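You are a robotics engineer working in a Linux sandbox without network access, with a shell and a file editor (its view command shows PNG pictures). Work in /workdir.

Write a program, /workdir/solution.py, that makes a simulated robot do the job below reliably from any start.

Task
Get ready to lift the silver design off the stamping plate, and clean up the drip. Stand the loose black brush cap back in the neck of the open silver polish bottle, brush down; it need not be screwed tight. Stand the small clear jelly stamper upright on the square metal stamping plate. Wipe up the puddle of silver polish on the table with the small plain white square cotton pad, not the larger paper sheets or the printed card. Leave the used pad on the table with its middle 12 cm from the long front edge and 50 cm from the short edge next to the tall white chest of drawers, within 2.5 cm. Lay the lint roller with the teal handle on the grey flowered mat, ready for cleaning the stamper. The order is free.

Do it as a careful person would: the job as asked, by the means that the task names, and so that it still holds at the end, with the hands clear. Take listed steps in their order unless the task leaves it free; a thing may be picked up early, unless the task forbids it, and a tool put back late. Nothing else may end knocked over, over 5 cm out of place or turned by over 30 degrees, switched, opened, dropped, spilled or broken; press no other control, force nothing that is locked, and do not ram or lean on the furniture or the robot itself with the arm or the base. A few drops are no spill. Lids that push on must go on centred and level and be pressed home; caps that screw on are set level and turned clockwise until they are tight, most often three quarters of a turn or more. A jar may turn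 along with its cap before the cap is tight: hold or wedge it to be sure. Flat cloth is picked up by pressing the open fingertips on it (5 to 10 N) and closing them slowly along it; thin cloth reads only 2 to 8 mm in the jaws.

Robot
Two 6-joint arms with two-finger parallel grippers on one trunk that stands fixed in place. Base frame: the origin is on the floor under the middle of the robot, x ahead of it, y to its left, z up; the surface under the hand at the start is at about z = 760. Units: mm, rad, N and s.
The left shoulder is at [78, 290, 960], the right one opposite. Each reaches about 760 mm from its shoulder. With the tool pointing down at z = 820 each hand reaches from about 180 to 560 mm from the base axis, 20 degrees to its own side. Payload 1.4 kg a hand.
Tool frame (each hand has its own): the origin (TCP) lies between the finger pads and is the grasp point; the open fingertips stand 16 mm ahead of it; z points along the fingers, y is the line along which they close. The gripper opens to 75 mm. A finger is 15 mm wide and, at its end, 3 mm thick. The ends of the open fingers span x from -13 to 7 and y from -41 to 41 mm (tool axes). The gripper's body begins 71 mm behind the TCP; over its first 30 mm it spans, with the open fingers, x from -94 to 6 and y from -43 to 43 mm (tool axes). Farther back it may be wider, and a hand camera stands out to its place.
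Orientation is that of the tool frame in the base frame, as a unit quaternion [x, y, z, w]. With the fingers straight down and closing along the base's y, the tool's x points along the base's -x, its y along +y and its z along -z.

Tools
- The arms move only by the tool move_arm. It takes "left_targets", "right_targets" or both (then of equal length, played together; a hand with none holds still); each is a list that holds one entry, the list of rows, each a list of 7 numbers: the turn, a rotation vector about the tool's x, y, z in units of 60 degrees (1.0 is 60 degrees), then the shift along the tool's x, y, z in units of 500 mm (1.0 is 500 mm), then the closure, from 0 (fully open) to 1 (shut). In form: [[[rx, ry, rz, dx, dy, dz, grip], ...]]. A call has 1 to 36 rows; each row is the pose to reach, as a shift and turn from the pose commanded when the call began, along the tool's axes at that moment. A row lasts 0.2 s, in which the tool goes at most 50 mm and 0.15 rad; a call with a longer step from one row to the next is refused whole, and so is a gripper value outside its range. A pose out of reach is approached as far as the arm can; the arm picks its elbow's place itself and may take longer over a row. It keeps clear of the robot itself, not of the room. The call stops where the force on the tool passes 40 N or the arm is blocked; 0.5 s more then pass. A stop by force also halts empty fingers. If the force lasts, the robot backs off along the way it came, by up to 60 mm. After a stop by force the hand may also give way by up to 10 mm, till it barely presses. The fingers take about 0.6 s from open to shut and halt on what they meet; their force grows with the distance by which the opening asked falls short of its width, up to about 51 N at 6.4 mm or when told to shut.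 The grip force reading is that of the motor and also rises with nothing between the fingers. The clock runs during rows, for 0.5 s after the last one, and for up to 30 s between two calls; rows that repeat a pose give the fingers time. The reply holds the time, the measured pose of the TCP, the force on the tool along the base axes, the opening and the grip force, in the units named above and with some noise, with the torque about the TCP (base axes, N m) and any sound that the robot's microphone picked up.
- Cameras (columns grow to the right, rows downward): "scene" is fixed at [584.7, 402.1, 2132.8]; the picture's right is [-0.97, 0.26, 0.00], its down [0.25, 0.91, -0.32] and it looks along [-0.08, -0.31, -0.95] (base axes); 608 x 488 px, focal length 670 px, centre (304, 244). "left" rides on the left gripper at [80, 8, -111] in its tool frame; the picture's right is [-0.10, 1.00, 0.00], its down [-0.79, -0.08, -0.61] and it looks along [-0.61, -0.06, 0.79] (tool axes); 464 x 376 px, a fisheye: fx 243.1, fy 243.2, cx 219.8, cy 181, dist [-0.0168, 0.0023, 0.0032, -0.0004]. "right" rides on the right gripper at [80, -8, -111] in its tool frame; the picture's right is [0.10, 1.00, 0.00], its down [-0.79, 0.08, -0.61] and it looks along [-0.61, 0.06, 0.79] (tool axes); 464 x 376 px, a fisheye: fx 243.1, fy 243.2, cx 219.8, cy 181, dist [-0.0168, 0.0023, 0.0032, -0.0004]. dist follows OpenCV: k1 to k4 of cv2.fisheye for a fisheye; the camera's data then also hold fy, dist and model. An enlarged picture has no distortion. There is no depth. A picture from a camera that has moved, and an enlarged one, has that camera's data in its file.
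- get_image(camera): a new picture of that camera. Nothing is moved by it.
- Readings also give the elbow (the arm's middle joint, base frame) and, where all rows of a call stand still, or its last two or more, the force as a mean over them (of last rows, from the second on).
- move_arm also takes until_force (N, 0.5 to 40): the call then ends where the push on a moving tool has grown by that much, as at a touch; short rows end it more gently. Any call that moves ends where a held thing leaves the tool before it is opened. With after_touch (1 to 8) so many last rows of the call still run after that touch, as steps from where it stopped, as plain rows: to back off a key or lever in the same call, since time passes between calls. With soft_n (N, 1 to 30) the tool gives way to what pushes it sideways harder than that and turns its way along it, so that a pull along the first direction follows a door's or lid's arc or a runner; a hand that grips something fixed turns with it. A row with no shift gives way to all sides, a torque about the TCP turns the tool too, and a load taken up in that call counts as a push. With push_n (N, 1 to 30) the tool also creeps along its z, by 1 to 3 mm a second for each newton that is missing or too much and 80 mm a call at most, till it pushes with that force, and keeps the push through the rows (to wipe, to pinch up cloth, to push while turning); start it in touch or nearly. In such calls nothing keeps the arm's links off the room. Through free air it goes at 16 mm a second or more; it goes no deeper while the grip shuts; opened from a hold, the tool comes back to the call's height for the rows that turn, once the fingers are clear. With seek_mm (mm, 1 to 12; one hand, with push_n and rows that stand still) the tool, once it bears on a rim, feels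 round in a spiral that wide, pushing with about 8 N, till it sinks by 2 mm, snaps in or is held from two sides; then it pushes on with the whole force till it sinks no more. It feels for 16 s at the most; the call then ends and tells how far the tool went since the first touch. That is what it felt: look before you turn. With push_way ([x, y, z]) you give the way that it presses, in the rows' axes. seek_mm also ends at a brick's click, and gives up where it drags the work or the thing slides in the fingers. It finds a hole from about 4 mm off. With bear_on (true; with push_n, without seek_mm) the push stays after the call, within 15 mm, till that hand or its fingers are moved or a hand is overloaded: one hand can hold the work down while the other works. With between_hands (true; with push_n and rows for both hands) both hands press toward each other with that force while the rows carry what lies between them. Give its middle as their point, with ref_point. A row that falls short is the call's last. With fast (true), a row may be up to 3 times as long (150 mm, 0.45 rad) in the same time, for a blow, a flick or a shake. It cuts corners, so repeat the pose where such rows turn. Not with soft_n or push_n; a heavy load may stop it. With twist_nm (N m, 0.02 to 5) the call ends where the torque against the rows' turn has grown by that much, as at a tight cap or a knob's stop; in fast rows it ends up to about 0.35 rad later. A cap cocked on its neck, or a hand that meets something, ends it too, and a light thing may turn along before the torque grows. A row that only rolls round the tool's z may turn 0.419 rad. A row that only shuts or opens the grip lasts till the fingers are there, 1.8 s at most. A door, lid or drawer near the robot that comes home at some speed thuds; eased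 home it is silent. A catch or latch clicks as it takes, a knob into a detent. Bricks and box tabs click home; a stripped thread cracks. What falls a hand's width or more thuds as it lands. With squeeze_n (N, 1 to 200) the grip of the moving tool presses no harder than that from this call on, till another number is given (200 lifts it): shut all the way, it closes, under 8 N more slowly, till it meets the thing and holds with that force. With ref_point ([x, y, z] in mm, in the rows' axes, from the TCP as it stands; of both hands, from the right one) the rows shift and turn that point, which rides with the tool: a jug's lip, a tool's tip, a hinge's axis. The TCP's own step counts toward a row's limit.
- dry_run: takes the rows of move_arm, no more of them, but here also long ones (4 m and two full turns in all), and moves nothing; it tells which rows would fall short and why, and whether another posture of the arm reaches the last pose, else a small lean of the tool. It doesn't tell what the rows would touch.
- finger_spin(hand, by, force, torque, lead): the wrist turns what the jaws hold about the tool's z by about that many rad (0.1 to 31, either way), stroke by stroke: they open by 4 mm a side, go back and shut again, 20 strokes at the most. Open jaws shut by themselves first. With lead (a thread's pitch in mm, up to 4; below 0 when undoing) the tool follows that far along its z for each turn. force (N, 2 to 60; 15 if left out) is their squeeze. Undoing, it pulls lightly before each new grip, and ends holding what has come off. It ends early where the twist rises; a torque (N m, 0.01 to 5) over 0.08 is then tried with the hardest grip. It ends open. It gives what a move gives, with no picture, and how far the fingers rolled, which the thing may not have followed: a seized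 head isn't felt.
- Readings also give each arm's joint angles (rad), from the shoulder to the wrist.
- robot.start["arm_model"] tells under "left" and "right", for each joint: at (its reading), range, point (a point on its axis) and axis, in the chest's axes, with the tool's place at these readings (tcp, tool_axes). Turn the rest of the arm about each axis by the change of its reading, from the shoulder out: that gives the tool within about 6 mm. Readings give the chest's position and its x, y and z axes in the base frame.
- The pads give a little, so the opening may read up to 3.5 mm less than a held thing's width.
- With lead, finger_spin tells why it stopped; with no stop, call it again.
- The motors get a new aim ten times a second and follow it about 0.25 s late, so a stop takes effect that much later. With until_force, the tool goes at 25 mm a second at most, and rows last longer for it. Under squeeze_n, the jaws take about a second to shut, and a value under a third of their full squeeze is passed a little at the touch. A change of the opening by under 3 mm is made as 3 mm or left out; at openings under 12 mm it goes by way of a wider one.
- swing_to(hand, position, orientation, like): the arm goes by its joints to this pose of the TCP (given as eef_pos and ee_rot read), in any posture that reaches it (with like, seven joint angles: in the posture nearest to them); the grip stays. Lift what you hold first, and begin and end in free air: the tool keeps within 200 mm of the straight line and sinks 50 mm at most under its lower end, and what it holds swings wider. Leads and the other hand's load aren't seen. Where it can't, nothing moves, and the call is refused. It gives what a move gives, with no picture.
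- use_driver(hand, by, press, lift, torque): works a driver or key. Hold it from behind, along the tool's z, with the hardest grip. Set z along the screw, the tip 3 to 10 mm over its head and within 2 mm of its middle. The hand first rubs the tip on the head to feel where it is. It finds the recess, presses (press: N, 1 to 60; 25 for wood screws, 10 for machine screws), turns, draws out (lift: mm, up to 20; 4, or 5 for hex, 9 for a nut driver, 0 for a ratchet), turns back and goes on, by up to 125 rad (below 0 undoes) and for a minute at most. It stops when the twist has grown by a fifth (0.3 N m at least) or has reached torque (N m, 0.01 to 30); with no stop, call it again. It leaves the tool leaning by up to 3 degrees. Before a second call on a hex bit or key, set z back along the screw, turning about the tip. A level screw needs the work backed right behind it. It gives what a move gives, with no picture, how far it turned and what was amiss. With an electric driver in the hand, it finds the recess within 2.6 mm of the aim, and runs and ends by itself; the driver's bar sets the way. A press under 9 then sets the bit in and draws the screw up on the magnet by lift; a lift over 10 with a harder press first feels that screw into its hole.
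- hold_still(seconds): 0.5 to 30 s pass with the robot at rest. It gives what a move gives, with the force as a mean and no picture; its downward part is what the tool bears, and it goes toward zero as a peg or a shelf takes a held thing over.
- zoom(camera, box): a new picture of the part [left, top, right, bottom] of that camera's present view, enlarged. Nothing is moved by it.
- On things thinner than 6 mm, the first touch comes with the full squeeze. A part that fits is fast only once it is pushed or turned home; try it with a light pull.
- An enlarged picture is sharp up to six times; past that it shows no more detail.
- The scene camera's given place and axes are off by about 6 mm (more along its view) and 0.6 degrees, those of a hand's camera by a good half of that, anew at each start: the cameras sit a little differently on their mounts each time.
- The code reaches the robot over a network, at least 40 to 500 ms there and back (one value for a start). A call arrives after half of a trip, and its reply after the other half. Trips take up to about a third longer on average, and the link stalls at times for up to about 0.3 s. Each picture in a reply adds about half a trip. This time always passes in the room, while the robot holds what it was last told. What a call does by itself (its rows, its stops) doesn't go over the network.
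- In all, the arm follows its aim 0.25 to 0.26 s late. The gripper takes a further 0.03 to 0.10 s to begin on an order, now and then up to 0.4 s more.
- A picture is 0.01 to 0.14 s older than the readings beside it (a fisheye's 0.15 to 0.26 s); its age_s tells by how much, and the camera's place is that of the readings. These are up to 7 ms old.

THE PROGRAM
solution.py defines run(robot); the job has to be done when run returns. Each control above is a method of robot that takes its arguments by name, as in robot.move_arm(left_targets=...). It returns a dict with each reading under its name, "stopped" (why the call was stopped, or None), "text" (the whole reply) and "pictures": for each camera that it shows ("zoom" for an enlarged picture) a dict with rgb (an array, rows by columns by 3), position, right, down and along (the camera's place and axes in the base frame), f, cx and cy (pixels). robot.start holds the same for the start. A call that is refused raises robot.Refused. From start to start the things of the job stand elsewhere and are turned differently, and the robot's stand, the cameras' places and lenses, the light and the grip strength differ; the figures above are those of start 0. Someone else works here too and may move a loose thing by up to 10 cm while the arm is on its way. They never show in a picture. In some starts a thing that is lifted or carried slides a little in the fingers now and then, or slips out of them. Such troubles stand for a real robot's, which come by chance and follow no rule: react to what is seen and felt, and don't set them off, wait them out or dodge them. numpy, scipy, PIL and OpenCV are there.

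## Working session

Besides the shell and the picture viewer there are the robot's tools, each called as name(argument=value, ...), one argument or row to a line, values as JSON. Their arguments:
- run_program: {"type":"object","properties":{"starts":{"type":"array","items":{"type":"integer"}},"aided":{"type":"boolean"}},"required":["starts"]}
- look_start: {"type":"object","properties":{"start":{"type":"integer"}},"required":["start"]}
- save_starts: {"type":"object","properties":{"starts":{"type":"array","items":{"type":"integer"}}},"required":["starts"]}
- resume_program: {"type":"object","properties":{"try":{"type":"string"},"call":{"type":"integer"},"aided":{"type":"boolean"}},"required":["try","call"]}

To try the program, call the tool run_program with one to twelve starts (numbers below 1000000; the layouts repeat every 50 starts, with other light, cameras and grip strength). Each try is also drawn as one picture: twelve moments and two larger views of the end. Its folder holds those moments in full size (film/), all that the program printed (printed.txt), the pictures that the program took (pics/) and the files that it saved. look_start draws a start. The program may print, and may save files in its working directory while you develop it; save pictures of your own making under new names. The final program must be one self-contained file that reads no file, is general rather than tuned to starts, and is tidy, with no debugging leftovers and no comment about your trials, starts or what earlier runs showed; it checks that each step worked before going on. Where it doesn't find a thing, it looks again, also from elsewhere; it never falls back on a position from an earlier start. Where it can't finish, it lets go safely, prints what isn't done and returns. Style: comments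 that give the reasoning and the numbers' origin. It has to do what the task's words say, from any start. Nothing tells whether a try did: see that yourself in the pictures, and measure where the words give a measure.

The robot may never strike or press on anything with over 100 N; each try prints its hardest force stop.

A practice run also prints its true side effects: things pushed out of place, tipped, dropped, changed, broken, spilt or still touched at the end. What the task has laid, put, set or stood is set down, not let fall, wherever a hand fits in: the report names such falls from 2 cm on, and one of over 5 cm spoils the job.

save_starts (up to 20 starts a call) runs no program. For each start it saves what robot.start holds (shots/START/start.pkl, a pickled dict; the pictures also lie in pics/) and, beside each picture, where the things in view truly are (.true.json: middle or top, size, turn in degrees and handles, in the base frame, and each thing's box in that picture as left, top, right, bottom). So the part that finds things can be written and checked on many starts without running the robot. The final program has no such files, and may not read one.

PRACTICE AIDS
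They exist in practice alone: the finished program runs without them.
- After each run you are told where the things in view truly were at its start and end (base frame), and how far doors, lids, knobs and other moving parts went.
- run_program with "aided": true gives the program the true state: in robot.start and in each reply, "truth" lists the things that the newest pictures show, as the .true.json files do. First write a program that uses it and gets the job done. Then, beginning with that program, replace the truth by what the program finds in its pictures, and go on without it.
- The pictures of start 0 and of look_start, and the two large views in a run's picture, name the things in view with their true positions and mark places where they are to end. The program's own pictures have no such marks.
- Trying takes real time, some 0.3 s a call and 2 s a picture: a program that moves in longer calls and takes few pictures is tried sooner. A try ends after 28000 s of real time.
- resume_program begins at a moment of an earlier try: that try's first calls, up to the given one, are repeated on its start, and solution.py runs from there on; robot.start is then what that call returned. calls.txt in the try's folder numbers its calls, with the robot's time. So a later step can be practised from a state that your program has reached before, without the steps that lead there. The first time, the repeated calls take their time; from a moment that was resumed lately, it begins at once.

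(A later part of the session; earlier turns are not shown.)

```bash
cd /workdir; python3 - <<'E'
s=open('t87.py').read()
s=s.replace("return edges.score(L)-0.004*(v[:,:2]**2).sum(1)","size=np.linalg.norm(M.at_height(bottle,SEATED_Z-15)-view.C)/view.f[0]\n        return sum((edges.along(l)*np.linalg.norm(np.diff(view.pixels(l),axis=-2),axis=-1)).sum(-1) for l in L)*size/110-0.004*(v[:,:2]**2).sum(1)")
open('t87.py','w').write(s)
E
python3 t87.py | cut -c10-
```

```text
1 160       shift [-0.3 -1. ] lean [0.5 0. ] |0.5| q 0.57 true tilt 0 804.0 1.1s
11 143       shift [-1.  -0.3] lean [-8.8  3.8] |9.6| q 0.70 true tilt 16 809.0 1.1s
11 169 pinch shift [-0.3 -2. ] lean [-9.2  3.1] |9.7| q 0.74 true tilt 16 809.0 1.1s
11 181 pinch shift [ 0.7 -2. ] lean [1.1 1.7] |2.0| q 0.63 true tilt 0 804.0 1.0s
11 207 pinch shift [ 0.7 -0.7] lean [-0.5  0.1] |0.5| q 0.86 true tilt 0 804.0 1.0s
12 167       shift [0.6 0.3] lean [-11.8   1.1] |11.9| q 0.79 true tilt 19 809.0 1.1s
12 193 pinch shift [ 0.  -2.6] lean [-11.9   0.9] |11.9| q 0.78 true tilt 19 809.0 1.0s
12 205 pinch shift [ 1.3 -1.4] lean [0.5 2.3] |2.4| q 0.67 true tilt 0 804.0 1.1s
5 210       shift [0.4 0.2] lean [10.4  8.3] |13.3| q 0.64 true tilt 21 809.0 1.1s
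5 239 pinch shift [-0.1  1.6] lean [8.3 8.7] |12.0| q 0.55 true tilt 21 809.0 1.1s
5 268 pinch shift [-0.4  1.5] lean [8.8 9. ] |12.6| q 0.57 true tilt 21 809.0 1.1s
5 289 pinch shift [-2.7 -0.3] lean [ 0.8 -0.7] |1.1| q 0.60 true tilt 0 804.0 1.0s
5 318 pinch shift [-2.3 -1. ] lean [ 0.  -0.7] |0.7| q 0.62 true tilt 0 804.0 1.1s
7 130       shift [0.7 0.6] lean [10.4  8.9] |13.7| q 0.68 true tilt 22 809.0 1.1s
7 153 pinch shift [-2.  2.] lean [9.8 9.9] |13.9| q 0.58 true tilt 22 809.0 1.1s
7 176 pinch shift [-2.   2.3] lean [10.1  9.3] |13.7| q 0.58 true tilt 22 809.0 1.1s
7 199 pinch shift [-2.3  2.3] lean [10.1  9.2] |13.7| q 0.57 true tilt 22 809.0 1.1s
9 163       shift [ 0.  -0.7] lean [ 3.2 12.3] |12.7| q 0.75 true tilt 22 808.0 1.2s
9 184 pinch shift [-2.   0.7] lean [ 1.1 13.9] |13.9| q 0.67 true tilt 22 808.0 1.1s
9 199 pinch shift [ 0.3 -3.3] lean [ 1.5 -0.4] |1.6| q 0.74 true tilt 0 804.0 1.1s
9 220 pinch shift [-1.  -3.3] lean [0.3 0.3] |0.4| q 0.73 true tilt 0 804.0 1.1s
```

```bash
cd /workdir; python3 - <<'E'
from ed import *
cut('g_errand.py','    def look_at_lean(self):','    def deliver(self):\n        """Lets the cap go','''    def look_at_lean(self):
        """In its place the cap stands straight. Caught on the rim, its top is 12 mm aside and 5 mm higher.

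        The bottle may have shifted a little, so the cap's foot is fitted, too.
        """
        top = arc(at_height(self.bottle, SEATED_Z), UP, 22, self.arm.camera().C)
        view = self.arm.enlarged(np.concatenate([top, self.bottle_outline()]))
        mm = view.f[0] / np.linalg.norm(at_height(self.bottle, SEATED_Z - 15) - view.C)  # in pixels

        def score(v):  # by length, since a foreshortened outline finds look-alikes; all of it has 110 mm
            foot, lean = self.bottle + v[:, :2], v[:, 2:]
            top = lifted(foot + lean, SEATED_Z + 5 * (np.linalg.norm(lean, axis=-1) > STRAIGHT))
            axis = unit(lifted(foot + lean / 8, NECK_Z) - top)
            mouth = top + CAP_LENGTH * axis
            lines = [arc(top + 0.8 * axis, axis, 8.0, view.C, count=17),
                     *flanks(top + 3 * axis, mouth, CAP_RADIUS, view.C, 11),
                     arc(mouth, axis, CAP_RADIUS, view.C, -1.2, 1.2, 11)]
            return edges.length(lines) / (110 * mm) - 0.004 * (v[:, :2] ** 2).sum(-1)

        found = np.zeros(4)
        for blur, reach, step in ((0.4, [4, 4, 16, 16], [1, 1, 0.7, 0.7]), (0.2, [1.5] * 4, [0.3] * 4)):
            edges = Edges(view, max(1.2, blur * mm))
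            found, quality = search(score, found, reach, step)
        if quality < 0.38:
            raise Trouble("the brush cap is not to be seen on the bottle")
        self.bottle, self.lean = self.bottle + found[:2], found[2:]

''')
sub('b_outline.py','''        return np.concatenate([self.along(line) for line in lines], -1).mean(-1)
''','''        return np.concatenate([self.along(line) for line in lines], -1).mean(-1)

    def length(self, lines):
        """How many pixels of the lines follow edges."""
        return sum((self.along(line) * np.linalg.norm(np.diff(self.view.pixels(line), axis=-2), axis=-1)).sum(-1)
                   for line in lines)
''')
sub('g_errand.py','''        if self.lean @ planned > STRAIGHT:
''','''        self.base = frame(self.bottle)
        if self.lean @ planned > STRAIGHT:
''')
E
cat src/f_survey.py; grep -h -B3 -A3 "clings True" runs/04[6-9]*/log.txt | cut -c1-200 | head -60
```

```text
# ---------------------------------------------------------------- the table as a whole

class Survey:
    """What the scene camera shows while the arms are parked; left tells where hands have left things."""

    def __init__(self, mat, left):
        self.mat = mat
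        mat.refresh()
        self.half = np.abs(mat.outline() - mat.centre).max(0)[:2]
        self.near = Plan(mat.views, mat.centre, self.half, 0.4, 25)
        middle, half = at_height(mat.centre + [-130, 40, 0], TABLE_Z), (320, 500)
        self.wide = Plan(mat.scene.cover(corners(middle, half), 0.9), middle, half, 1.0)
        self.places, self.left = {}, left
        for shape in (BOTTLE, CAPPED, PLATE, CAP, STAMPER):
            self.seek(shape, self.near)
        for shape in (ROLLER, PAD):
            self.seek(shape, self.wide)
        known = [x[:2] for x in (self[BOTTLE], self[CAPPED], self[STAMPER]) if x is not None]
        self.stands = [x for x, score in NAIL_STAND.find(self.near) if score > NAIL_STAND.least
                       and all(np.linalg.norm(x - other) > 20 for other in known)]
        self.clutter = self._clutter()

    def __getitem__(self, shape):
        return self.places.get(shape)

    def seek(self, shape, plan):
        """Notes the place at which a plan shows a thing, if it does."""
        for x, score in shape.find(plan, 12, self.left.get(shape)):
            if score > shape.least and self._credible(shape, x, score, plan):
                self.places[shape] = x
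                return

    def _credible(self, shape, x, score, plan):
        if shape is CAPPED:  # the other bottles have caps, too
            return self[BOTTLE] is None and CAPPED in self.left and np.linalg.norm(x - self.left[CAPPED]) < 110
        if shape is STAMPER:  # other things' rings are like its own
            return all(rival.fit(plan.view, x, 6, plan)[1] < max(0.5, 1.3 * score) for rival in (NAIL_STAND, BOTTLE, CAPPED))
        if shape is CAP:
            return self[CAPPED] is None
        if shape is PLATE:  # a corner of the mat has two of its sides
            return self.on_mat(lifted(x, MAT_Z), 36)
        return shape is not PAD or not self.on_mat(lifted(x, MAT_Z), 0)  # the sheets lie on the mat

    def on_mat(self, points, margin):
        return (np.abs(self.mat.local(points)) < MAT_HALF - margin).all(-1)

    def around(self):
        """A sharp plan that also takes in the table round the mat."""
        return Plan(self.mat.scene.cover(self.mat.outline(125), 0.4), self.mat.centre, self.half + 125, 0.4)

    def obstacles(self, without=None):
        things = [(shape, x) for shape, x in self.places.items() if shape is not without]
        things += [(NAIL_STAND, x) for x in self.stands]
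        return [part for shape, x in things for part in shape.blocks(x)] + self.clutter + [STAND]

    def _clutter(self):
        """Whatever has sharp edges beside and behind the mat, taken as tall as it might be for its width."""
        plan = self.wide
        shade = np.log(plan.view.rgb + 12.0)
        sharp = np.linalg.norm(plan.blurred(shade, 0.9) - plan.blurred(shade, 2.5), axis=2) > 0.04
        sharp &= ndimage.minimum_filter(plan.seen, 15) & ~self.on_mat(plan.points, -9)
        sharp &= self.mat.local(plan.points)[..., 0] > -MAT_HALF[0] - 10
        for shape, x in self.places.items():
            for distance, _ in shape.blocks(x):
                sharp &= distance(plan.points) > 20
        found = []
        for gap, width, height in ((3, 4, 15), (8, 22, 72), (3, 58, 180)):  # pens, polish bottles, jars
            mask = ndimage.binary_fill_holes(cv2.morphologyEx(np.uint8(broad(sharp, 1)), cv2.MORPH_CLOSE, disc(gap)))
            mask &= ~self.on_mat(plan.points, -9)
            found.append((plan.distance_to(broad(mask, width / 2)), TABLE_Z + height))
        return found

    def bare_mat(self):
        """A function that tells how far points lie inside the part of the mat on which nothing is."""
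        plan = self.near
        shade, mat = np.log(grey(plan.view.rgb) + 12), self.on_mat(plan.points, 0) & plan.seen
        pale = np.maximum(plan.relief, shade - np.percentile(shade[mat], 30) - 0.25)
        taken = broad(plan.blurred(pale, 1.0) > 0.3, 14 / plan.step) | ~mat  # sheets and cards
        things = self.obstacles(ROLLER)
        if self[PLATE] is not None:
            things.append(block(self[PLATE], 0, MAT_Z, (30, 30)))
        for distance, _ in things:
            taken |= distance(plan.points) < 1
        inside = plan.distance_to(taken)
        return lambda points: inside(points) * self.on_mat(points, 0)

    def puddles(self, plan):
        """The patches of polish on the bare table, as their points in a plan of 1 mm, the largest first.

        Silver is hardly darker than the table, but bluer by about 8 per cent, also in a shadow.
        """
        shade = np.log(plan.view.rgb + 12.0)
        tint = plan.blurred(shade[..., 2] - shade[..., 0], 1.5)
        tint -= cv2.resize(ndimage.median_filter(tint[::5, ::5], 19), tuple(plan.view.size))
        before_mat = -MAT_HALF[0] - self.mat.local(plan.points)[..., 0]
        bare = ndimage.minimum_filter(plan.seen, 15) & (before_mat > 10) & (before_mat < 215)  # within the table
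        things = self.obstacles()[:-1] + ([] if self[PAD] is None else [block(self[PAD], 0, TABLE_Z, (27, 27))])
        for distance, _ in things:
            bare &= distance(plan.points) > 5
        bluish = np.uint8(broad((tint > 0.03) & bare, 2))
        labels, _ = ndimage.label(cv2.morphologyEx(bluish, cv2.MORPH_CLOSE, disc(8)))  # a shadow can split it
        found = []
        for label, box in enumerate(ndimage.find_objects(labels), 1):
            around = tuple(slice(max(side.start - 8, 0), side.stop + 8) for side in box)
            patch = labels[around] == label
            plain = np.abs(plan.relief[around][cv2.dilate(np.uint8(patch), disc(7)) > 0]) < 0.4
            if patch.sum() > 40 and max(patch.shape) < 120 and plain.mean() > 0.95 and tint[around][patch].max() < 0.2:
                found.append(plan.points[around][patch])
        return sorted(found, key=len, reverse=True)


def table_edge(views, start, out, half):
    """A point of the table's edge and its outward direction, or None.

    It is sought along rays from start outward, up to half to either side. The wooden floor beyond
    the edge is far redder than the table; a shadow's edge makes no such step.
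    """
    side, offsets, reach = np.cross(UP, out), np.arange(-half, half + 1, 2.0), np.arange(320.0)
    rgb = mosaic(views, start + offsets[:, None, None] * side + reach[:, None] * out)
    shade = np.log(rgb + 12)
    step = ndimage.gaussian_filter(shade[..., 0] - shade[..., 2], (0.7, 3), order=(0, 1))
    step *= ndimage.minimum_filter1d(rgb.max(2), 17, axis=1) > 0
    first = (step > 0.015).argmax(1)
    k, rise = peak(np.where(np.abs(reach - first[:, None] - 5) <= 8, step, 0))
    offsets, k = offsets[rise > 0.02], k[rise > 0.02]
    if len(k) < 10:
        return None
    fit = least_squares(lambda v: v[0] + v[1] * offsets - k, [np.median(k), 0], loss="cauchy", f_scale=2, x_scale=[1, 0.01])
    good = np.abs(fit.fun) < 3
    if good.sum() < max(10, 0.6 * len(k)) or abs(fit.x[1]) > 0.2:
        return None
    middle = offsets[good].mean()
    return start + middle * side + (fit.x[0] + fit.x[1] * middle) * out, unit(out - fit.x[1] * side)
[416]   jaws 32 32.2
[421]    fit the cotton pad moved [7.  4.6] [-3.8] score 0.38 reach 5 camz 891
[421]    fit the cotton pad moved [12.7  2.2] [-0.7] score 0.30 reach 10 camz 919
[421]   clings True lift [ 2.   0.1 28.3]
[424]   jaws 50 50.2
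[428]    fit the cotton pad moved [5.7 4.7] [2.1] score 0.23 reach 5 camz 891
[428]    fit the cotton pad moved [13.4  3. ] [2.9] score 0.57 reach 10 camz 905
--
[490]   jaws 32 32.0
[495]    fit the cotton pad moved [7.  5.2] [-2.9] score 0.36 reach 5 camz 894
[495]    fit the cotton pad moved [10.9 -0.6] [-1.6] score 0.34 reach 10 camz 922
[495]   clings True lift [-0.9  0.1 28.2]
[498]   jaws 50 50.2
[502]    fit the cotton pad moved [2. 7.] [12.3] score 0.17 reach 5 camz 897
[502]    fit the cotton pad moved [4.8 3.3] [2.9] score 0.30 reach 10 camz 910
```

```bash
cd /workdir; python3 - <<'E'
import glob,re
for f in sorted(glob.glob('runs/04[5-9]*/log.txt')):
    L=open(f).read().split('\n');last=None
    for i,l in enumerate(L):
        if 'clings' in l:
            prev=[x for x in L[:i-2] if 'fit the cotton pad' in x][-2:]
            g=lambda x:re.search(r'moved (\[.*?\]).*score (\S+)',x).groups()
            print(f[5:-8],l[:6],'before',max(g(x)[1] for x in prev),'held',g(L[i-2])[1],'flat',g(L[i-1]),l[8:])
E
```

```text
045_start1 [94]   before 0.93 held 0.17 flat ('[-1.2 -0.3]', '0.41') lings False lift [-5.5 -3.  15.1]
045_start13 [106]  before 0.91 held 0.18 flat ('[-4.1  0. ]', '0.26') clings False lift [-1.1 -1.9 15.7]
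045_start19 [88]   before 0.89 held 0.16 flat ('[-4.4  1.1]', '0.77') lings False lift [-2.7 -3.6 24.1]
045_start19 [155]  before 0.71 held 0.34 flat ('[-3.1 -2.3]', '0.43') clings False lift [-3.4 -2.5 16.9]
045_start6 [85]   before 0.94 held 0.14 flat ('[-0.8  1.9]', '0.43') lings False lift [-3.4 -2.8 13.9]
045_start8 [82]   before 0.90 held 0.12 flat ('[-1.4  2.2]', '0.38') lings False lift [-2.6 -4.1 13.5]
045_start8 [146]  before 0.31 held 0.17 flat ('[1.2 4.1]', '0.56') clings False lift [-6.8 -3.5 21.4]
045_start9 [85]   before 0.94 held 0.13 flat ('[-13.3  -1.2]', '0.33') lings False lift [-4.4 -3.1 14.5]
046_start19 [88]   before 0.88 held 0.50 flat ('[-5.5 -2.8]', '0.63') lings False lift [-1.4 -3.3 13. ]
046_start19 [136]  before 0.71 held 0.11 flat ('[-1.1 -0.6]', '0.48') clings False lift [-2.9 -3.2 28. ]
046_start19 [184]  before 0.52 held 0.05 flat ('[-2.3  0.5]', '0.49') clings False lift [-2.6 -4.5 27.9]
046_start19 [235]  before 0.48 held 0.05 flat ('[-1.7 -0.9]', '0.46') clings False lift [-3.5 -3.1 24.4]
046_start19 [284]  before 0.42 held 0.08 flat ('[-1.1  1.4]', '0.51') clings False lift [-3.6 -5.9 23.5]
046_start19 [353]  before 0.38 held 0.28 flat ('[2.7 0.5]', '0.33') clings False lift [-6.8 -1.3 21.5]
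046_start19 [401]  before 0.37 held 0.21 flat ('[1.4 5.3]', '0.29') clings False lift [-6.4 -3.  21.6]
046_start19 [451]  before 0.35 held 0.19 flat ('[4.7 6.6]', '0.29') clings False lift [-5.  -3.  21.8]
046_start9 [74]   before 0.95 held 0.52 flat ('[-5.6 -3.4]', '0.64') lings False lift [-3.7 -4.3 11.4]
046_start9 [122]  before 0.71 held 0.16 flat ('[-3.9 -1.9]', '0.58') clings False lift [-4.5 -5.5 28.5]
046_start9 [170]  before 0.59 held 0.09 flat ('[-2.  -1.7]', '0.51') clings False lift [-3.8 -4.9 27.1]
046_start9 [218]  before 0.59 held 0.14 flat ('[-1.6 -0.6]', '0.56') clings False lift [-3.7 -6.2 23.9]
046_start9 [266]  before 0.54 held 0.12 flat ('[-0.9  3. ]', '0.38') clings False lift [-3.6 -6.9 24.2]
046_start9 [315]  before 0.52 held 0.15 flat ('[-1.9  3.6]', '0.41') clings False lift [-3.3 -6.9 22.1]
046_start9 [378]  before 0.58 held 0.16 flat ('[ 0.2 -1.6]', '0.57') clings False lift [-7.3 -6.6 24. ]
046_start9 [426]  before 0.48 held 0.21 flat ('[0.8 2.8]', '0.42') clings False lift [-7.  -6.9 22.5]
046_start9 [473]  before 0.52 held 0.21 flat ('[0.2 1.7]', '0.39') clings False lift [-7.7 -6.8 21.1]
047_start1 [82]   before 0.95 held 0.15 flat ('[-1.4  1.4]', '0.82') lings False lift [-5.  -6.5 21.9]
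047_start1 [133]  before 0.79 held 0.14 flat ('[-0.8  0.9]', '0.81') clings False lift [-4.8 -6.2 21.2]
047_start11 [112]  before 0.92 held 0.16 flat ('[-3.6  0.5]', '0.80') clings False lift [-5.9 -6.8 14.4]
047_start11 [163]  before 0.76 held 0.17 flat ('[-1.4 -1.6]', '0.80') clings False lift [-4.8 -5.9 15. ]
047_start13 [93]   before 0.91 held 0.07 flat ('[-2.3  0.8]', '0.36') lings False lift [-4.3 -3.9 12.9]
047_start19 [105]  before 0.90 held 0.10 flat ('[-1.9  4.1]', '0.31') clings False lift [-3.9 -2.2 12.9]
047_start6 [100]  before 0.93 held 0.07 flat ('[-3.6  6.6]', '0.21') clings False lift [-4.7 -3.8 17.1]
047_start7 [106]  before 0.82 held 0.11 flat ('[-8.6  3.6]', '0.71') clings False lift [-2.6 -3.6 15.5]
047_start7 [154]  before 0.77 held 0.14 flat ('[-1.4  1.9]', '0.71') clings False lift [-4.7 -5.  18.1]
047_start8 [99]   before 0.89 held 0.15 flat ('[-0.2  3.4]', '0.41') lings False lift [-5.2 -1.8 20.3]
047_start9 [75]   before 0.97 held 0.15 flat ('[-2.3  2.8]', '0.82') lings False lift [-4.6 -7.2 23.1]
047_start9 [124]  before 0.76 held 0.07 flat ('[-6.9  2.5]', '0.85') clings False lift [-4.7 -7.2 22.4]
048_start0 [437]  before 0.47 held 0.18 flat ('[-1.9  3.9]', '0.62') clings False lift [-4.2  2.6 29.2]
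048_start0 [487]  before 0.74 held 0.24 flat ('[-3.  -2.5]', '0.73') clings False lift [-7.6 -3.1 17.2]
048_start10 [365]  before 0.80 held 0.55 flat ('[-6.7 -4.4]', '0.85') clings False lift [-3.6 -3.5 18. ]
048_start13 [397]  before 0.78 held 0.47 flat ('[ 2.  -1.1]', '0.76') clings False lift [-4.3 -1.3 18.9]
048_start19 [358]  before 0.67 held 0.43 flat ('[0.9 1.9]', '0.66') clings False lift [-1.1  0.3 12.4]
048_start19 [410]  before 0.71 held 0.39 flat ('[0.5 1.2]', '0.70') clings False lift [-1.3  0.1 30.8]
048_start2 [482]  before 0.61 held 0.40 flat ('[0.3 0.9]', '0.76') clings False lift [-1.6  1.9 26.4]
048_start3 [410]  before 0.65 held 0.47 flat ('[0.9 0.6]', '0.68') clings False lift [-2.   1.9 13.1]
048_start3 [480]  before 0.61 held 0.18 flat ('[-0.3 -1.4]', '0.82') clings False lift [-5.9 -1.7 27.5]
048_start4 [373]  before 0.74 held 0.35 flat ('[0.3 1.6]', '0.80') clings False lift [-0.8  1.5 29.8]
048_start4 [421]  before 0.74 held 0.38 flat ('[12.7  2.2]', '0.30') clings True lift [ 2.   0.1 28.3]
048_start4 [428]  before 0.38 held 0.23 flat ('[13.4  3. ]', '0.57') clings False lift [-2.9  0.1 14.1]
048_start6 [446]  before 0.65 held 0.39 flat ('[1.1 2.2]', '0.78') clings False lift [-0.6  1.5 28.8]
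048_start6 [495]  before 0.74 held 0.36 flat ('[10.9 -0.6]', '0.34') clings True lift [-0.9  0.1 28.2]
048_start6 [502]  before 0.36 held 0.17 flat ('[4.8 3.3]', '0.30') clings False lift [-0.9 -0.3 12.6]
048_start6 [555]  before 0.75 held 0.13 flat ('[-0.8 -0.5]', '0.72') clings False lift [-6.7 -2.7 18.7]
048_start7 [573]  before 0.70 held 0.20 flat ('[-0.5  0.8]', '0.70') clings False lift [-1.5  0.6 25.7]
048_start7 [619]  before 0.58 held 0.22 flat ('[1.4 2. ]', '0.67') clings False lift [-0.6 -0.2 26.4]
048_start8 [474]  before 0.58 held 0.15 flat ('[ 1.1 -1.9]', '0.46') clings False lift [-2.1 -1.5 30. ]
049_start0 [321]  before 0.52 held 0.20 flat ('[-1.9 -1.7]', '0.62') clings False lift [-4.2  2.1 11.6]
049_start0 [365]  before 0.74 held 0.32 flat ('[-2.5 -1.7]', '0.70') clings False lift [-6.6 -3.1 16.5]
049_start10 [419]  before 0.74 held 0.17 flat ('[ 0.8 -1.1]', '0.78') clings False lift [-7.3  4.6 22. ]
049_start13 [333]  before 0.77 held 0.43 flat ('[ 2.3 -0.6]', '0.74') clings False lift [-5.6 -1.2 22.3]
049_start13 [412]  before 0.57 held 0.40 flat ('[ 0.  -1.4]', '0.71') clings False lift [-4.2 -0.9 25.4]
049_start19 [395]  before 0.56 held 0.45 flat ('[1.7 1.9]', '0.68') clings False lift [ 0.3  0.2 11.7]
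049_start2 [380]  before 0.75 held 0.26 flat ('[-0.2  0.6]', '0.78') clings False lift [-2.3  0.7 25.9]
049_start3 [394]  before 0.66 held 0.15 flat ('[1.4 4.7]', '0.75') clings False lift [-1.  4. 26.]
049_start8 [383]  before 0.55 held 0.35 flat ('[ 1.7 -0.2]', '0.64') clings False lift [-0.8 -1.1 11.1]
```

```bash
cd /workdir; python3 - <<'E'
from ed import *
cut('h_job.py','    def clings(self, pressed):','    def release(self):','''    def clings(self, pressed):
        """Whether the pad has come up with the fingers, wholly or by an edge; flat, it scores over 0.45."""
        view = self.arm.picture()
        held, flat = PAD.fit(view.placed(pressed.C, pressed.R), self.x, 5)[1], PAD.fit(view, self.x, 10)[1]
        return flat < max(held, 0.4)

''')
sub('h_job.py','''            for _ in range(3):  # the aim has crept down by an unknown way
                if arm.camera().C[2] < pressed.C[2] + 12:''','''            for _ in range(4):  # the aim has crept down by an unknown way
                if arm.camera().C[2] < pressed.C[2] + 14:''')
E
echo '{"tries":4}' > opts.json; cat solution.py; python3 -c "import dev;dev.load()"; cp -r src src_051
```

```text
import sys; sys.path.insert(0,'/workdir')
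from devrun import run
```

run_program(
  starts=[14,15,16,17,18,20,21,22],
  aided=true,
)

```text
start 14: the program ran to its end; ended at 573 s after 512 calls; force stops 0; side effects: none; picture: runs/051_start14/film.png
truly, at the start (base frame, mm): polish brush cap middle [641.0, -15.0, 770.0], turned 32.0 degrees; silver stamping polish middle [528.0, -65.0, 785.0], turned 148.0 degrees; jelly stamper middle [741.0, 185.0, 784.0], turned -142.0 degrees; penguin stamping plate middle [639.0, 12.0, 762.0], turned 126.0 degrees; cotton pad middle [400.0, -150.0, 761.0], its own corners [[369.0, -127.0, 761.0], [377.0, -181.0, 761.0], [431.0, -173.0, 761.0], [423.0, -119.0, 761.0]], 100% lying open; table front strip top [355.0, 0.0, 760.0], turned -90.0 degrees; lint roller middle [367.0, 227.0, 783.0], turned 35.0 degrees; flowered work mat middle [648.0, 0.0, 761.0], turned -90.0 degrees; sticky roll middle [409.0, 256.0, 783.0], turned to -0.0 degrees (shut 0.0, open 360.0); polish brush cap middle [555.0, -255.0, 798.0], turned -115.0 degrees; practice nail on the grey stand middle [533.0, 115.0, 778.0], turned -78.0 degrees; blue stamping polish middle [555.0, -255.0, 783.0], turned -115.0 degrees; practice nail on the white stand middle [540.0, 170.0, 778.0], turned -95.0 degrees; polish brush cap middle [565.0, -315.0, 798.0], turned -101.0 degrees; white stamping polish middle [565.0, -315.0, 783.0], turned -101.0 degrees; polish brush cap middle [625.0, -260.0, 798.0], turned -87.0 degrees
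truly, at the end (base frame, mm): polish brush cap middle [527.0, -66.0, 804.0], turned -41.0 degrees; silver stamping polish middle [527.0, -66.0, 785.0], turned 148.0 degrees; jelly stamper middle [741.0, 185.0, 784.0], turned -142.0 degrees; penguin stamping plate middle [639.0, 12.0, 762.0], turned 126.0 degrees; cotton pad middle [347.0, -251.0, 761.0], its own corners [[316.0, -229.0, 761.0], [325.0, -283.0, 761.0], [378.0, -274.0, 761.0], [370.0, -220.0, 761.0]], 100% lying open; table front strip top [355.0, 0.0, 760.0], turned -90.0 degrees; lint roller middle [651.0, 91.0, 784.0], turned 16.0 degrees; flowered work mat middle [648.0, 0.0, 761.0], turned -90.0 degrees
truly, parts that move: sticky roll turns from 0 (shut) to 360 (open) degrees: -0 at the start, -7.7 to -0 on the way, -7.7 at the end; jelly stamper head slides from 0 (shut) to 4 (open) mm: -0 at the start, -0 to -0 on the way, -0 at the end
Could not stand the stamper on the plate this time: neither arm can take the stamper to its place
Could not stand the stamper on the plate this time: neither arm can take the stamper to its place
Could not stand the stamper on the plate this time: neither arm can take the stamper to its place
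Could not stand the stamper on the plate this time: neither arm can take the stamper to its place
Not done: stand the stamper on the plate
calls 512 time None real 714s goal err [1.9 1.3]

start 15: the program ran to its end; ended at 646 s after 471 calls; force stops 0; side effects: none; picture: runs/051_start15/film.png
truly, at the start (base frame, mm): polish brush cap middle [641.0, -14.0, 770.0], turned 32.0 degrees; silver stamping polish middle [532.0, 2.0, 785.0], turned 110.0 degrees; jelly stamper middle [652.0, 117.0, 784.0], turned 176.0 degrees; penguin stamping plate middle [639.0, 12.0, 762.0], turned 127.0 degrees; cotton pad middle [400.0, -150.0, 761.0], its own corners [[369.0, -127.0, 761.0], [377.0, -181.0, 761.0], [431.0, -173.0, 761.0], [423.0, -119.0, 761.0]], 100% lying open; table front strip top [355.0, 0.0, 760.0], turned -90.0 degrees; lint roller middle [385.0, 185.0, 783.0], turned 93.0 degrees; flowered work mat middle [648.0, 0.0, 761.0], turned -90.0 degrees; sticky roll middle [382.0, 237.0, 783.0], turned to -0.0 degrees (shut 0.0, open 360.0); practice nail on the grey stand middle [533.0, 115.0, 778.0], turned -78.0 degrees; practice nail on the white stand middle [540.0, 170.0, 778.0], turned -95.0 degrees; polish brush cap middle [555.0, -255.0, 798.0], turned -115.0 degrees; practice nail on the pink stand middle [550.0, 255.0, 777.0], turned -86.0 degrees; blue stamping polish middle [555.0, -255.0, 783.0], turned -115.0 degrees; practice nail on the black stand middle [600.0, 175.0, 778.0], turned -104.0 degrees; polish brush cap middle [565.0, -315.0, 798.0], turned -101.0 degrees
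truly, at the end (base frame, mm): polish brush cap middle [532.0, 2.0, 804.0], turned -29.0 degrees; silver stamping polish middle [532.0, 2.0, 785.0], turned 110.0 degrees; jelly stamper middle [641.0, 11.0, 785.0], turned 161.0 degrees; penguin stamping plate middle [639.0, 12.0, 762.0], turned 126.0 degrees; cotton pad middle [352.0, -252.0, 761.0], its own corners [[321.0, -229.0, 761.0], [330.0, -283.0, 761.0], [383.0, -274.0, 761.0], [375.0, -220.0, 761.0]], 100% lying open; table front strip top [355.0, 0.0, 760.0], turned -90.0 degrees; lint roller middle [620.0, 108.0, 784.0], turned 46.0 degrees; flowered work mat middle [648.0, 0.0, 761.0], turned -90.0 degrees
truly, parts that move: sticky roll turns from 0 (shut) to 360 (open) degrees: -0 at the start, -1.3 to 0.1 on the way, -1.3 at the end; jelly stamper head slides from 0 (shut) to 4 (open) mm: -0 at the start, -0 to -0 on the way, -0 at the end
All steps are done.
calls 471 time None real 673s goal err [ 1.3 -0.8]

start 16: the program ran to its end; ended at 658 s after 474 calls; force stops 0; side effects: none; picture: runs/051_start16/film.png
truly, at the start (base frame, mm): polish brush cap middle [591.0, 86.0, 770.0], turned 32.0 degrees; silver stamping polish middle [493.0, -54.0, 785.0], turned -144.0 degrees; jelly stamper middle [710.0, 243.0, 784.0], turned -95.0 degrees; penguin stamping plate middle [589.0, 112.0, 762.0], turned 127.0 degrees; cotton pad middle [350.0, -50.0, 761.0], its own corners [[319.0, -27.0, 761.0], [327.0, -81.0, 761.0], [381.0, -73.0, 761.0], [373.0, -19.0, 761.0]], 100% lying open; table front strip top [305.0, 100.0, 760.0], turned -90.0 degrees; lint roller middle [290.0, 498.0, 783.0], turned -41.0 degrees; flowered work mat middle [598.0, 100.0,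 761.0], turned -90.0 degrees; practice nail on the grey stand middle [483.0, 215.0, 778.0], turned -78.0 degrees; practice nail on the white stand middle [490.0, 270.0, 778.0], turned -95.0 degrees; practice nail on the pink stand middle [500.0, 355.0, 777.0], turned -86.0 degrees; polish brush cap middle [505.0, -155.0, 798.0], turned -115.0 degrees; sticky roll middle [328.0, 464.0, 783.0], turned to -0.0 degrees (shut 0.0, open 360.0); practice nail on the black stand middle [550.0, 275.0, 778.0], turned -104.0 degrees; blue stamping polish middle [505.0, -155.0, 783.0], turned -115.0 degrees; polish brush cap middle [515.0, -215.0, 798.0], turned -101.0 degrees
truly, at the end (base frame, mm): polish brush cap middle [491.0, -55.0, 804.0], turned -111.0 degrees; silver stamping polish middle [491.0, -55.0, 785.0], turned -145.0 degrees; jelly stamper middle [587.0, 112.0, 785.0], turned -94.0 degrees; penguin stamping plate middle [589.0, 112.0, 762.0], turned 127.0 degrees; cotton pad middle [307.0, -152.0, 761.0], its own corners [[275.0, -132.0, 761.0], [286.0, -184.0, 761.0], [339.0, -173.0, 761.0], [327.0, -120.0, 761.0]], 100% lying open; table front strip top [305.0, 100.0, 760.0], turned -90.0 degrees; lint roller middle [584.0, 206.0, 784.0], turned 31.0 degrees; flowered work mat middle [598.0, 100.0, 761.0], turned -90.0 degrees
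truly, parts that move: sticky roll turns from 0 (shut) to 360 (open) degrees: -0 at the start, -0 to 5.5 on the way, 5.4 at the end; jelly stamper head slides from 0 (shut) to 4 (open) mm: -0 at the start, -0 to -0 on the way, -0 at the end; dryer fan turns from 0 (shut) to 360 (open) degrees: 0 at the start, 0 to 0 on the way, 0 at the end
All steps are done.
calls 474 time None real 698s goal err [ 2.9 -1.2]

start 17: the program ran to its end; ended at 921 s after 752 calls; force stops 0; side effects: none; picture: runs/051_start17/film.png
truly, at the start (base frame, mm): polish brush cap middle [541.0, -15.0, 770.0], turned 32.0 degrees; silver stamping polish middle [416.0, 58.0, 785.0], turned 175.0 degrees; jelly stamper middle [608.0, 142.0, 784.0], turned -166.0 degrees; penguin stamping plate middle [539.0, 12.0, 762.0], turned 126.0 degrees; cotton pad middle [300.0, -150.0, 761.0], its own corners [[269.0, -127.0, 761.0], [277.0, -181.0, 761.0], [331.0, -173.0, 761.0], [323.0, -119.0, 761.0]], 100% lying open; table front strip top [255.0, 0.0, 760.0], turned -90.0 degrees; lint roller middle [331.0, 212.0, 783.0], turned 76.0 degrees; flowered work mat middle [548.0, 0.0, 761.0], turned -90.0 degrees; sticky roll middle [343.0, 262.0, 783.0], turned to -0.0 degrees (shut 0.0, open 360.0); practice nail on the grey stand middle [433.0, 115.0, 778.0], turned -78.0 degrees; practice nail on the white stand middle [440.0, 170.0, 778.0], turned -95.0 degrees; practice nail on the pink stand middle [450.0, 255.0, 777.0], turned -86.0 degrees; practice nail on the black stand middle [500.0, 175.0, 778.0], turned -104.0 degrees; polish brush cap middle [455.0, -255.0, 798.0], turned -115.0 degrees; practice nail on the yellow stand middle [455.0, 315.0,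 777.0], turned -68.0 degrees; practice nail on the green stand middle [510.0, 255.0, 777.0], turned -77.0 degrees
truly, at the end (base frame, mm): polish brush cap middle [415.0, 60.0, 804.0], turned 124.0 degrees; silver stamping polish middle [415.0, 60.0, 785.0], turned 174.0 degrees; jelly stamper middle [537.0, 9.0, 785.0], turned 164.0 degrees; penguin stamping plate middle [539.0, 12.0, 762.0], turned 126.0 degrees; cotton pad middle [295.0, -271.0, 761.0], its own corners [[263.0, -250.0, 761.0], [275.0, -304.0, 761.0], [327.0, -291.0, 761.0], [314.0, -238.0, 761.0]], 100% lying open; table front strip top [255.0, 0.0, 760.0], turned -90.0 degrees; lint roller middle [543.0, 101.0, 784.0], turned 38.0 degrees; flowered work mat middle [548.0, 0.0, 761.0], turned -90.0 degrees; polish brush cap middle [470.0, -380.0, 798.0], turned -59.0 degrees; polish brush cap middle [465.0, -315.0, 798.0], turned -101.0 degrees; clean-up brush middle [465.0, 423.0, 764.0], turned 3.0 degrees; gel polish bottle middle [470.0, -380.0, 783.0], turned -59.0 degrees; dotting tool middle [462.0, 381.0, 764.0], turned -4.0 degrees; practice nail on the yellow stand middle [455.0, 315.0, 777.0], turned -68.0 degrees; white stamping polish middle [465.0, -315.0, 783.0], turned -101.0 degrees; polish brush cap middle [455.0, -255.0, 798.0], turned -115.0 degrees
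truly, parts that move: sticky roll turns from 0 (shut) to 360 (open) degrees: -0 at the start, -1.5 to 0.6 on the way, -1.5 at the end; jelly stamper head slides from 0 (shut) to 4 (open) mm: -0 at the start, -0 to -0 on the way, -0 at the end; dryer fan turns from 0 (shut) to 360 (open) degrees: 0 at the start, 0 to 0 on the way, 0 at the end
Could not wipe up the puddle this time: the table's corner is not to be seen
Could not wipe up the puddle this time: the table's corner is not to be seen
Could not leave the pad at its place this time: the table's corner is not to be seen
Could not wipe up the puddle this time: the cotton pad is not where it was
All steps are done.
calls 752 time None real 994s goal err [ 47.5 -18. ]

start 18: the program ran to its end; ended at 680 s after 469 calls; force stops 0; side effects: none; picture: runs/051_start18/film.png
truly, at the start (base frame, mm): polish brush cap middle [641.0, 35.0, 770.0], turned 32.0 degrees; silver stamping polish middle [548.0, -81.0, 785.0], turned -170.0 degrees; jelly stamper middle [654.0, 142.0, 784.0], turned 58.0 degrees; penguin stamping plate middle [639.0, 62.0, 762.0], turned 126.0 degrees; cotton pad middle [400.0, -100.0, 761.0], its own corners [[369.0, -77.0, 761.0], [377.0, -131.0, 761.0], [431.0, -123.0, 761.0], [423.0, -69.0, 761.0]], 100% lying open; table front strip top [355.0, 50.0, 760.0], turned -90.0 degrees; lint roller middle [422.0, 379.0, 783.0], turned 78.0 degrees; flowered work mat middle [648.0, 50.0, 761.0], turned -90.0 degrees; practice nail on the grey stand middle [533.0, 165.0, 778.0], turned -78.0 degrees; practice nail on the white stand middle [540.0, 220.0, 778.0], turned -95.0 degrees; sticky roll middle [432.0, 430.0, 783.0], turned to -0.0 degrees (shut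 0.0, open 360.0); polish brush cap middle [555.0, -205.0, 798.0], turned -115.0 degrees; practice nail on the pink stand middle [550.0, 305.0, 777.0], turned -86.0 degrees; practice nail on the black stand middle [600.0, 225.0, 778.0], turned -104.0 degrees; blue stamping polish middle [555.0, -205.0, 783.0], turned -115.0 degrees; polish brush cap middle [565.0, -265.0, 798.0], turned -101.0 degrees
truly, at the end (base frame, mm): polish brush cap middle [537.0, -93.0, 804.0], turned -44.0 degrees; silver stamping polish middle [537.0, -93.0, 785.0], turned -171.0 degrees; jelly stamper middle [638.0, 63.0, 785.0], turned 28.0 degrees; penguin stamping plate middle [639.0, 62.0, 762.0], turned 126.0 degrees; cotton pad middle [347.0, -203.0, 761.0], its own corners [[317.0, -179.0, 761.0], [323.0, -234.0, 761.0], [377.0, -227.0, 761.0], [371.0, -173.0, 761.0]], 100% lying open; table front strip top [355.0, 50.0, 760.0], turned -90.0 degrees; lint roller middle [606.0, 140.0, 784.0], turned 45.0 degrees; flowered work mat middle [648.0, 50.0, 761.0], turned -90.0 degrees
truly, parts that move: sticky roll turns from 0 (shut) to 360 (open) degrees: -0 at the start, -30.7 to -0 on the way, -30.5 at the end; jelly stamper head slides from 0 (shut) to 4 (open) mm: -0 at the start, -0 to -0 on the way, -0 at the end
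All steps are done.
calls 469 time None real 696s goal err [ 2.1 -1.2]

start 20: the program ran to its end; ended at 593 s after 397 calls; force stops 0; side effects: none; picture: runs/051_start20/film.png
truly, at the start (base frame, mm): polish brush cap middle [591.0, 85.0, 770.0], turned 32.0 degrees; silver stamping polish middle [489.0, 39.0, 785.0], turned 99.0 degrees; jelly stamper middle [685.0, 168.0, 784.0], turned -80.0 degrees; penguin stamping plate middle [589.0, 112.0, 762.0], turned 126.0 degrees; cotton pad middle [350.0, -50.0, 761.0], its own corners [[319.0, -27.0, 761.0], [327.0, -81.0, 761.0], [381.0, -73.0, 761.0], [373.0, -19.0, 761.0]], 100% lying open; table front strip top [305.0, 100.0, 760.0], turned -90.0 degrees; lint roller middle [363.0, 298.0, 783.0], turned -134.0 degrees; flowered work mat middle [598.0, 100.0, 761.0], turned -90.0 degrees; sticky roll middle [327.0, 261.0, 783.0], turned to -0.0 degrees (shut 0.0, open 360.0); practice nail on the grey stand middle [483.0, 215.0, 778.0], turned -78.0 degrees; practice nail on the white stand middle [490.0, 270.0, 778.0], turned -95.0 degrees; polish brush cap middle [505.0, -155.0, 798.0], turned -115.0 degrees; blue stamping polish middle [505.0, -155.0, 783.0], turned -115.0 degrees; polish brush cap middle [515.0, -215.0, 798.0], turned -101.0 degrees; practice nail on the pink stand middle [500.0, 355.0, 777.0], turned -86.0 degrees; practice nail on the black stand middle [550.0, 275.0, 778.0], turned -104.0 degrees
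truly, at the end (base frame, mm): polish brush cap middle [489.0, 39.0, 804.0], turned -98.0 degrees; jelly stamper middle [590.0, 109.0, 785.0], turned -80.0 degrees; penguin stamping plate middle [590.0, 110.0, 762.0], turned 127.0 degrees; cotton pad middle [307.0, -146.0, 761.0], its own corners [[276.0, -123.0, 761.0], [285.0, -177.0, 761.0], [338.0, -168.0, 761.0], [330.0, -115.0, 761.0]], 100% lying open; table front strip top [305.0, 100.0, 760.0], turned -90.0 degrees; lint roller middle [577.0, 202.0, 784.0], turned -141.0 degrees; flowered work mat middle [598.0, 100.0, 761.0], turned -90.0 degrees
truly, parts that move: sticky roll turns from 0 (shut) to 360 (open) degrees: -0 at the start, -0 to 2.6 on the way, 1.1 at the end; jelly stamper head slides from 0 (shut) to 4 (open) mm: -0 at the start, -0 to -0 on the way, -0 at the end
All steps are done.
calls 397 time None real 786s goal err [2. 0.]

start 21: the program ran to its end; ended at 653 s after 473 calls; force stops 0; side effects: none; picture: runs/051_start21/film.png
truly, at the start (base frame, mm): polish brush cap middle [591.0, 35.0, 770.0], turned 32.0 degrees; silver stamping polish middle [503.0, 38.0, 785.0], turned 134.0 degrees; jelly stamper middle [645.0, 157.0, 784.0], turned -52.0 degrees; penguin stamping plate middle [589.0, 62.0, 762.0], turned 126.0 degrees; cotton pad middle [350.0, -100.0, 761.0], its own corners [[319.0, -77.0, 761.0], [327.0, -131.0, 761.0], [381.0, -123.0, 761.0], [373.0, -69.0, 761.0]], 100% lying open; table front strip top [305.0, 50.0, 760.0], turned -90.0 degrees; lint roller middle [262.0, 261.0, 783.0], turned -50.0 degrees; flowered work mat middle [598.0, 50.0, 761.0], turned -90.0 degrees; sticky roll middle [295.0, 222.0, 783.0], turned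 to -0.0 degrees (shut 0.0, open 360.0); practice nail on the grey stand middle [483.0, 165.0, 778.0], turned -78.0 degrees; practice nail on the white stand middle [490.0, 220.0, 778.0], turned -95.0 degrees; polish brush cap middle [505.0, -205.0, 798.0], turned -115.0 degrees; blue stamping polish middle [505.0, -205.0, 783.0], turned -115.0 degrees; practice nail on the pink stand middle [500.0, 305.0, 777.0], turned -86.0 degrees; practice nail on the black stand middle [550.0, 225.0, 778.0], turned -104.0 degrees; polish brush cap middle [515.0, -265.0, 798.0], turned -101.0 degrees
truly, at the end (base frame, mm): polish brush cap middle [501.0, 41.0, 804.0], turned 104.0 degrees; silver stamping polish middle [501.0, 41.0, 785.0], turned 134.0 degrees; jelly stamper middle [585.0, 65.0, 785.0], turned -51.0 degrees; penguin stamping plate middle [587.0, 65.0, 762.0], turned 126.0 degrees; cotton pad middle [300.0, -202.0, 761.0], its own corners [[270.0, -177.0, 761.0], [275.0, -232.0, 761.0], [329.0, -226.0, 761.0], [324.0, -172.0, 761.0]], 100% lying open; table front strip top [305.0, 50.0, 760.0], turned -90.0 degrees; lint roller middle [584.0, 155.0, 784.0], turned 37.0 degrees; flowered work mat middle [595.0, 54.0, 761.0], turned -90.0 degrees; polish brush cap middle [520.0, -330.0, 798.0], turned -59.0 degrees
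truly, parts that move: sticky roll turns from 0 (shut) to 360 (open) degrees: -0 at the start, -1.7 to 0.1 on the way, -0.9 at the end; jelly stamper head slides from 0 (shut) to 4 (open) mm: -0 at the start, -0 to -0 on the way, -0 at the end; dryer fan turns from 0 (shut) to 360 (open) degrees: 0 at the start, 0 to 0 on the way, 0 at the end; dryer power key slides from 0 (shut) to 2 (open) mm: -0 at the start, -0 to -0 on the way, -0 at the end
Could not stand the stamper on the plate this time: the stamper is not where it was
All steps are done.
calls 473 time None real 698s goal err [ 5.2 -4.4]

start 22: the program ran to its end; ended at 642 s after 366 calls; force stops 0; side effects: none; picture: runs/051_start22/film.png
truly, at the start (base frame, mm): polish brush cap middle [591.0, 85.0, 770.0], turned 32.0 degrees; silver stamping polish middle [485.0, 152.0, 785.0], turned 31.0 degrees; jelly stamper middle [655.0, 254.0, 784.0], turned -150.0 degrees; penguin stamping plate middle [589.0, 112.0, 762.0], turned 126.0 degrees; cotton pad middle [350.0, -50.0, 761.0], its own corners [[319.0, -27.0, 761.0], [327.0, -81.0, 761.0], [381.0, -73.0, 761.0], [373.0, -19.0, 761.0]], 100% lying open; table front strip top [305.0, 100.0, 760.0], turned -90.0 degrees; lint roller middle [362.0, 355.0, 783.0], turned -33.0 degrees; flowered work mat middle [598.0, 100.0, 761.0], turned -90.0 degrees; sticky roll middle [405.0, 327.0, 783.0], turned to -0.0 degrees (shut 0.0, open 360.0); practice nail on the grey stand middle [483.0, 215.0, 778.0], turned -78.0 degrees; practice nail on the white stand middle [490.0, 270.0, 778.0], turned -95.0 degrees; practice nail on the pink stand middle [500.0, 355.0, 777.0], turned -86.0 degrees; polish brush cap middle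 [505.0, -155.0, 798.0], turned -115.0 degrees; practice nail on the black stand middle [550.0, 275.0, 778.0], turned -104.0 degrees; blue stamping polish middle [505.0, -155.0, 783.0], turned -115.0 degrees; practice nail on the yellow stand middle [505.0, 415.0, 777.0], turned -68.0 degrees
truly, at the end (base frame, mm): polish brush cap middle [486.0, 150.0, 804.0], turned 48.0 degrees; silver stamping polish middle [486.0, 150.0, 785.0], turned 30.0 degrees; jelly stamper middle [590.0, 112.0, 785.0], turned -149.0 degrees; penguin stamping plate middle [589.0, 112.0, 762.0], turned 127.0 degrees; cotton pad middle [308.0, -149.0, 761.0], its own corners [[277.0, -127.0, 761.0], [285.0, -179.0, 761.0], [339.0, -172.0, 761.0], [330.0, -118.0, 761.0]], 100% lying open; table front strip top [305.0, 100.0, 760.0], turned -90.0 degrees; lint roller middle [612.0, 219.0, 784.0], turned 22.0 degrees; flowered work mat middle [598.0, 100.0, 761.0], turned -90.0 degrees; practice nail on the yellow stand middle [505.0, 415.0, 777.0], turned -68.0 degrees
truly, parts that move: sticky roll turns from 0 (shut) to 360 (open) degrees: -0 at the start, -0 to 4.6 on the way, 0.5 at the end; jelly stamper head slides from 0 (shut) to 4 (open) mm: -0 at the start, -0 to -0 on the way, -0 at the end; dryer fan turns from 0 (shut) to 360 (open) degrees: 0 at the start, 0 to 0 on the way, 0 at the end
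All steps are done.
calls 366 time None real 577s goal err [ 2.9 -1.2]
```

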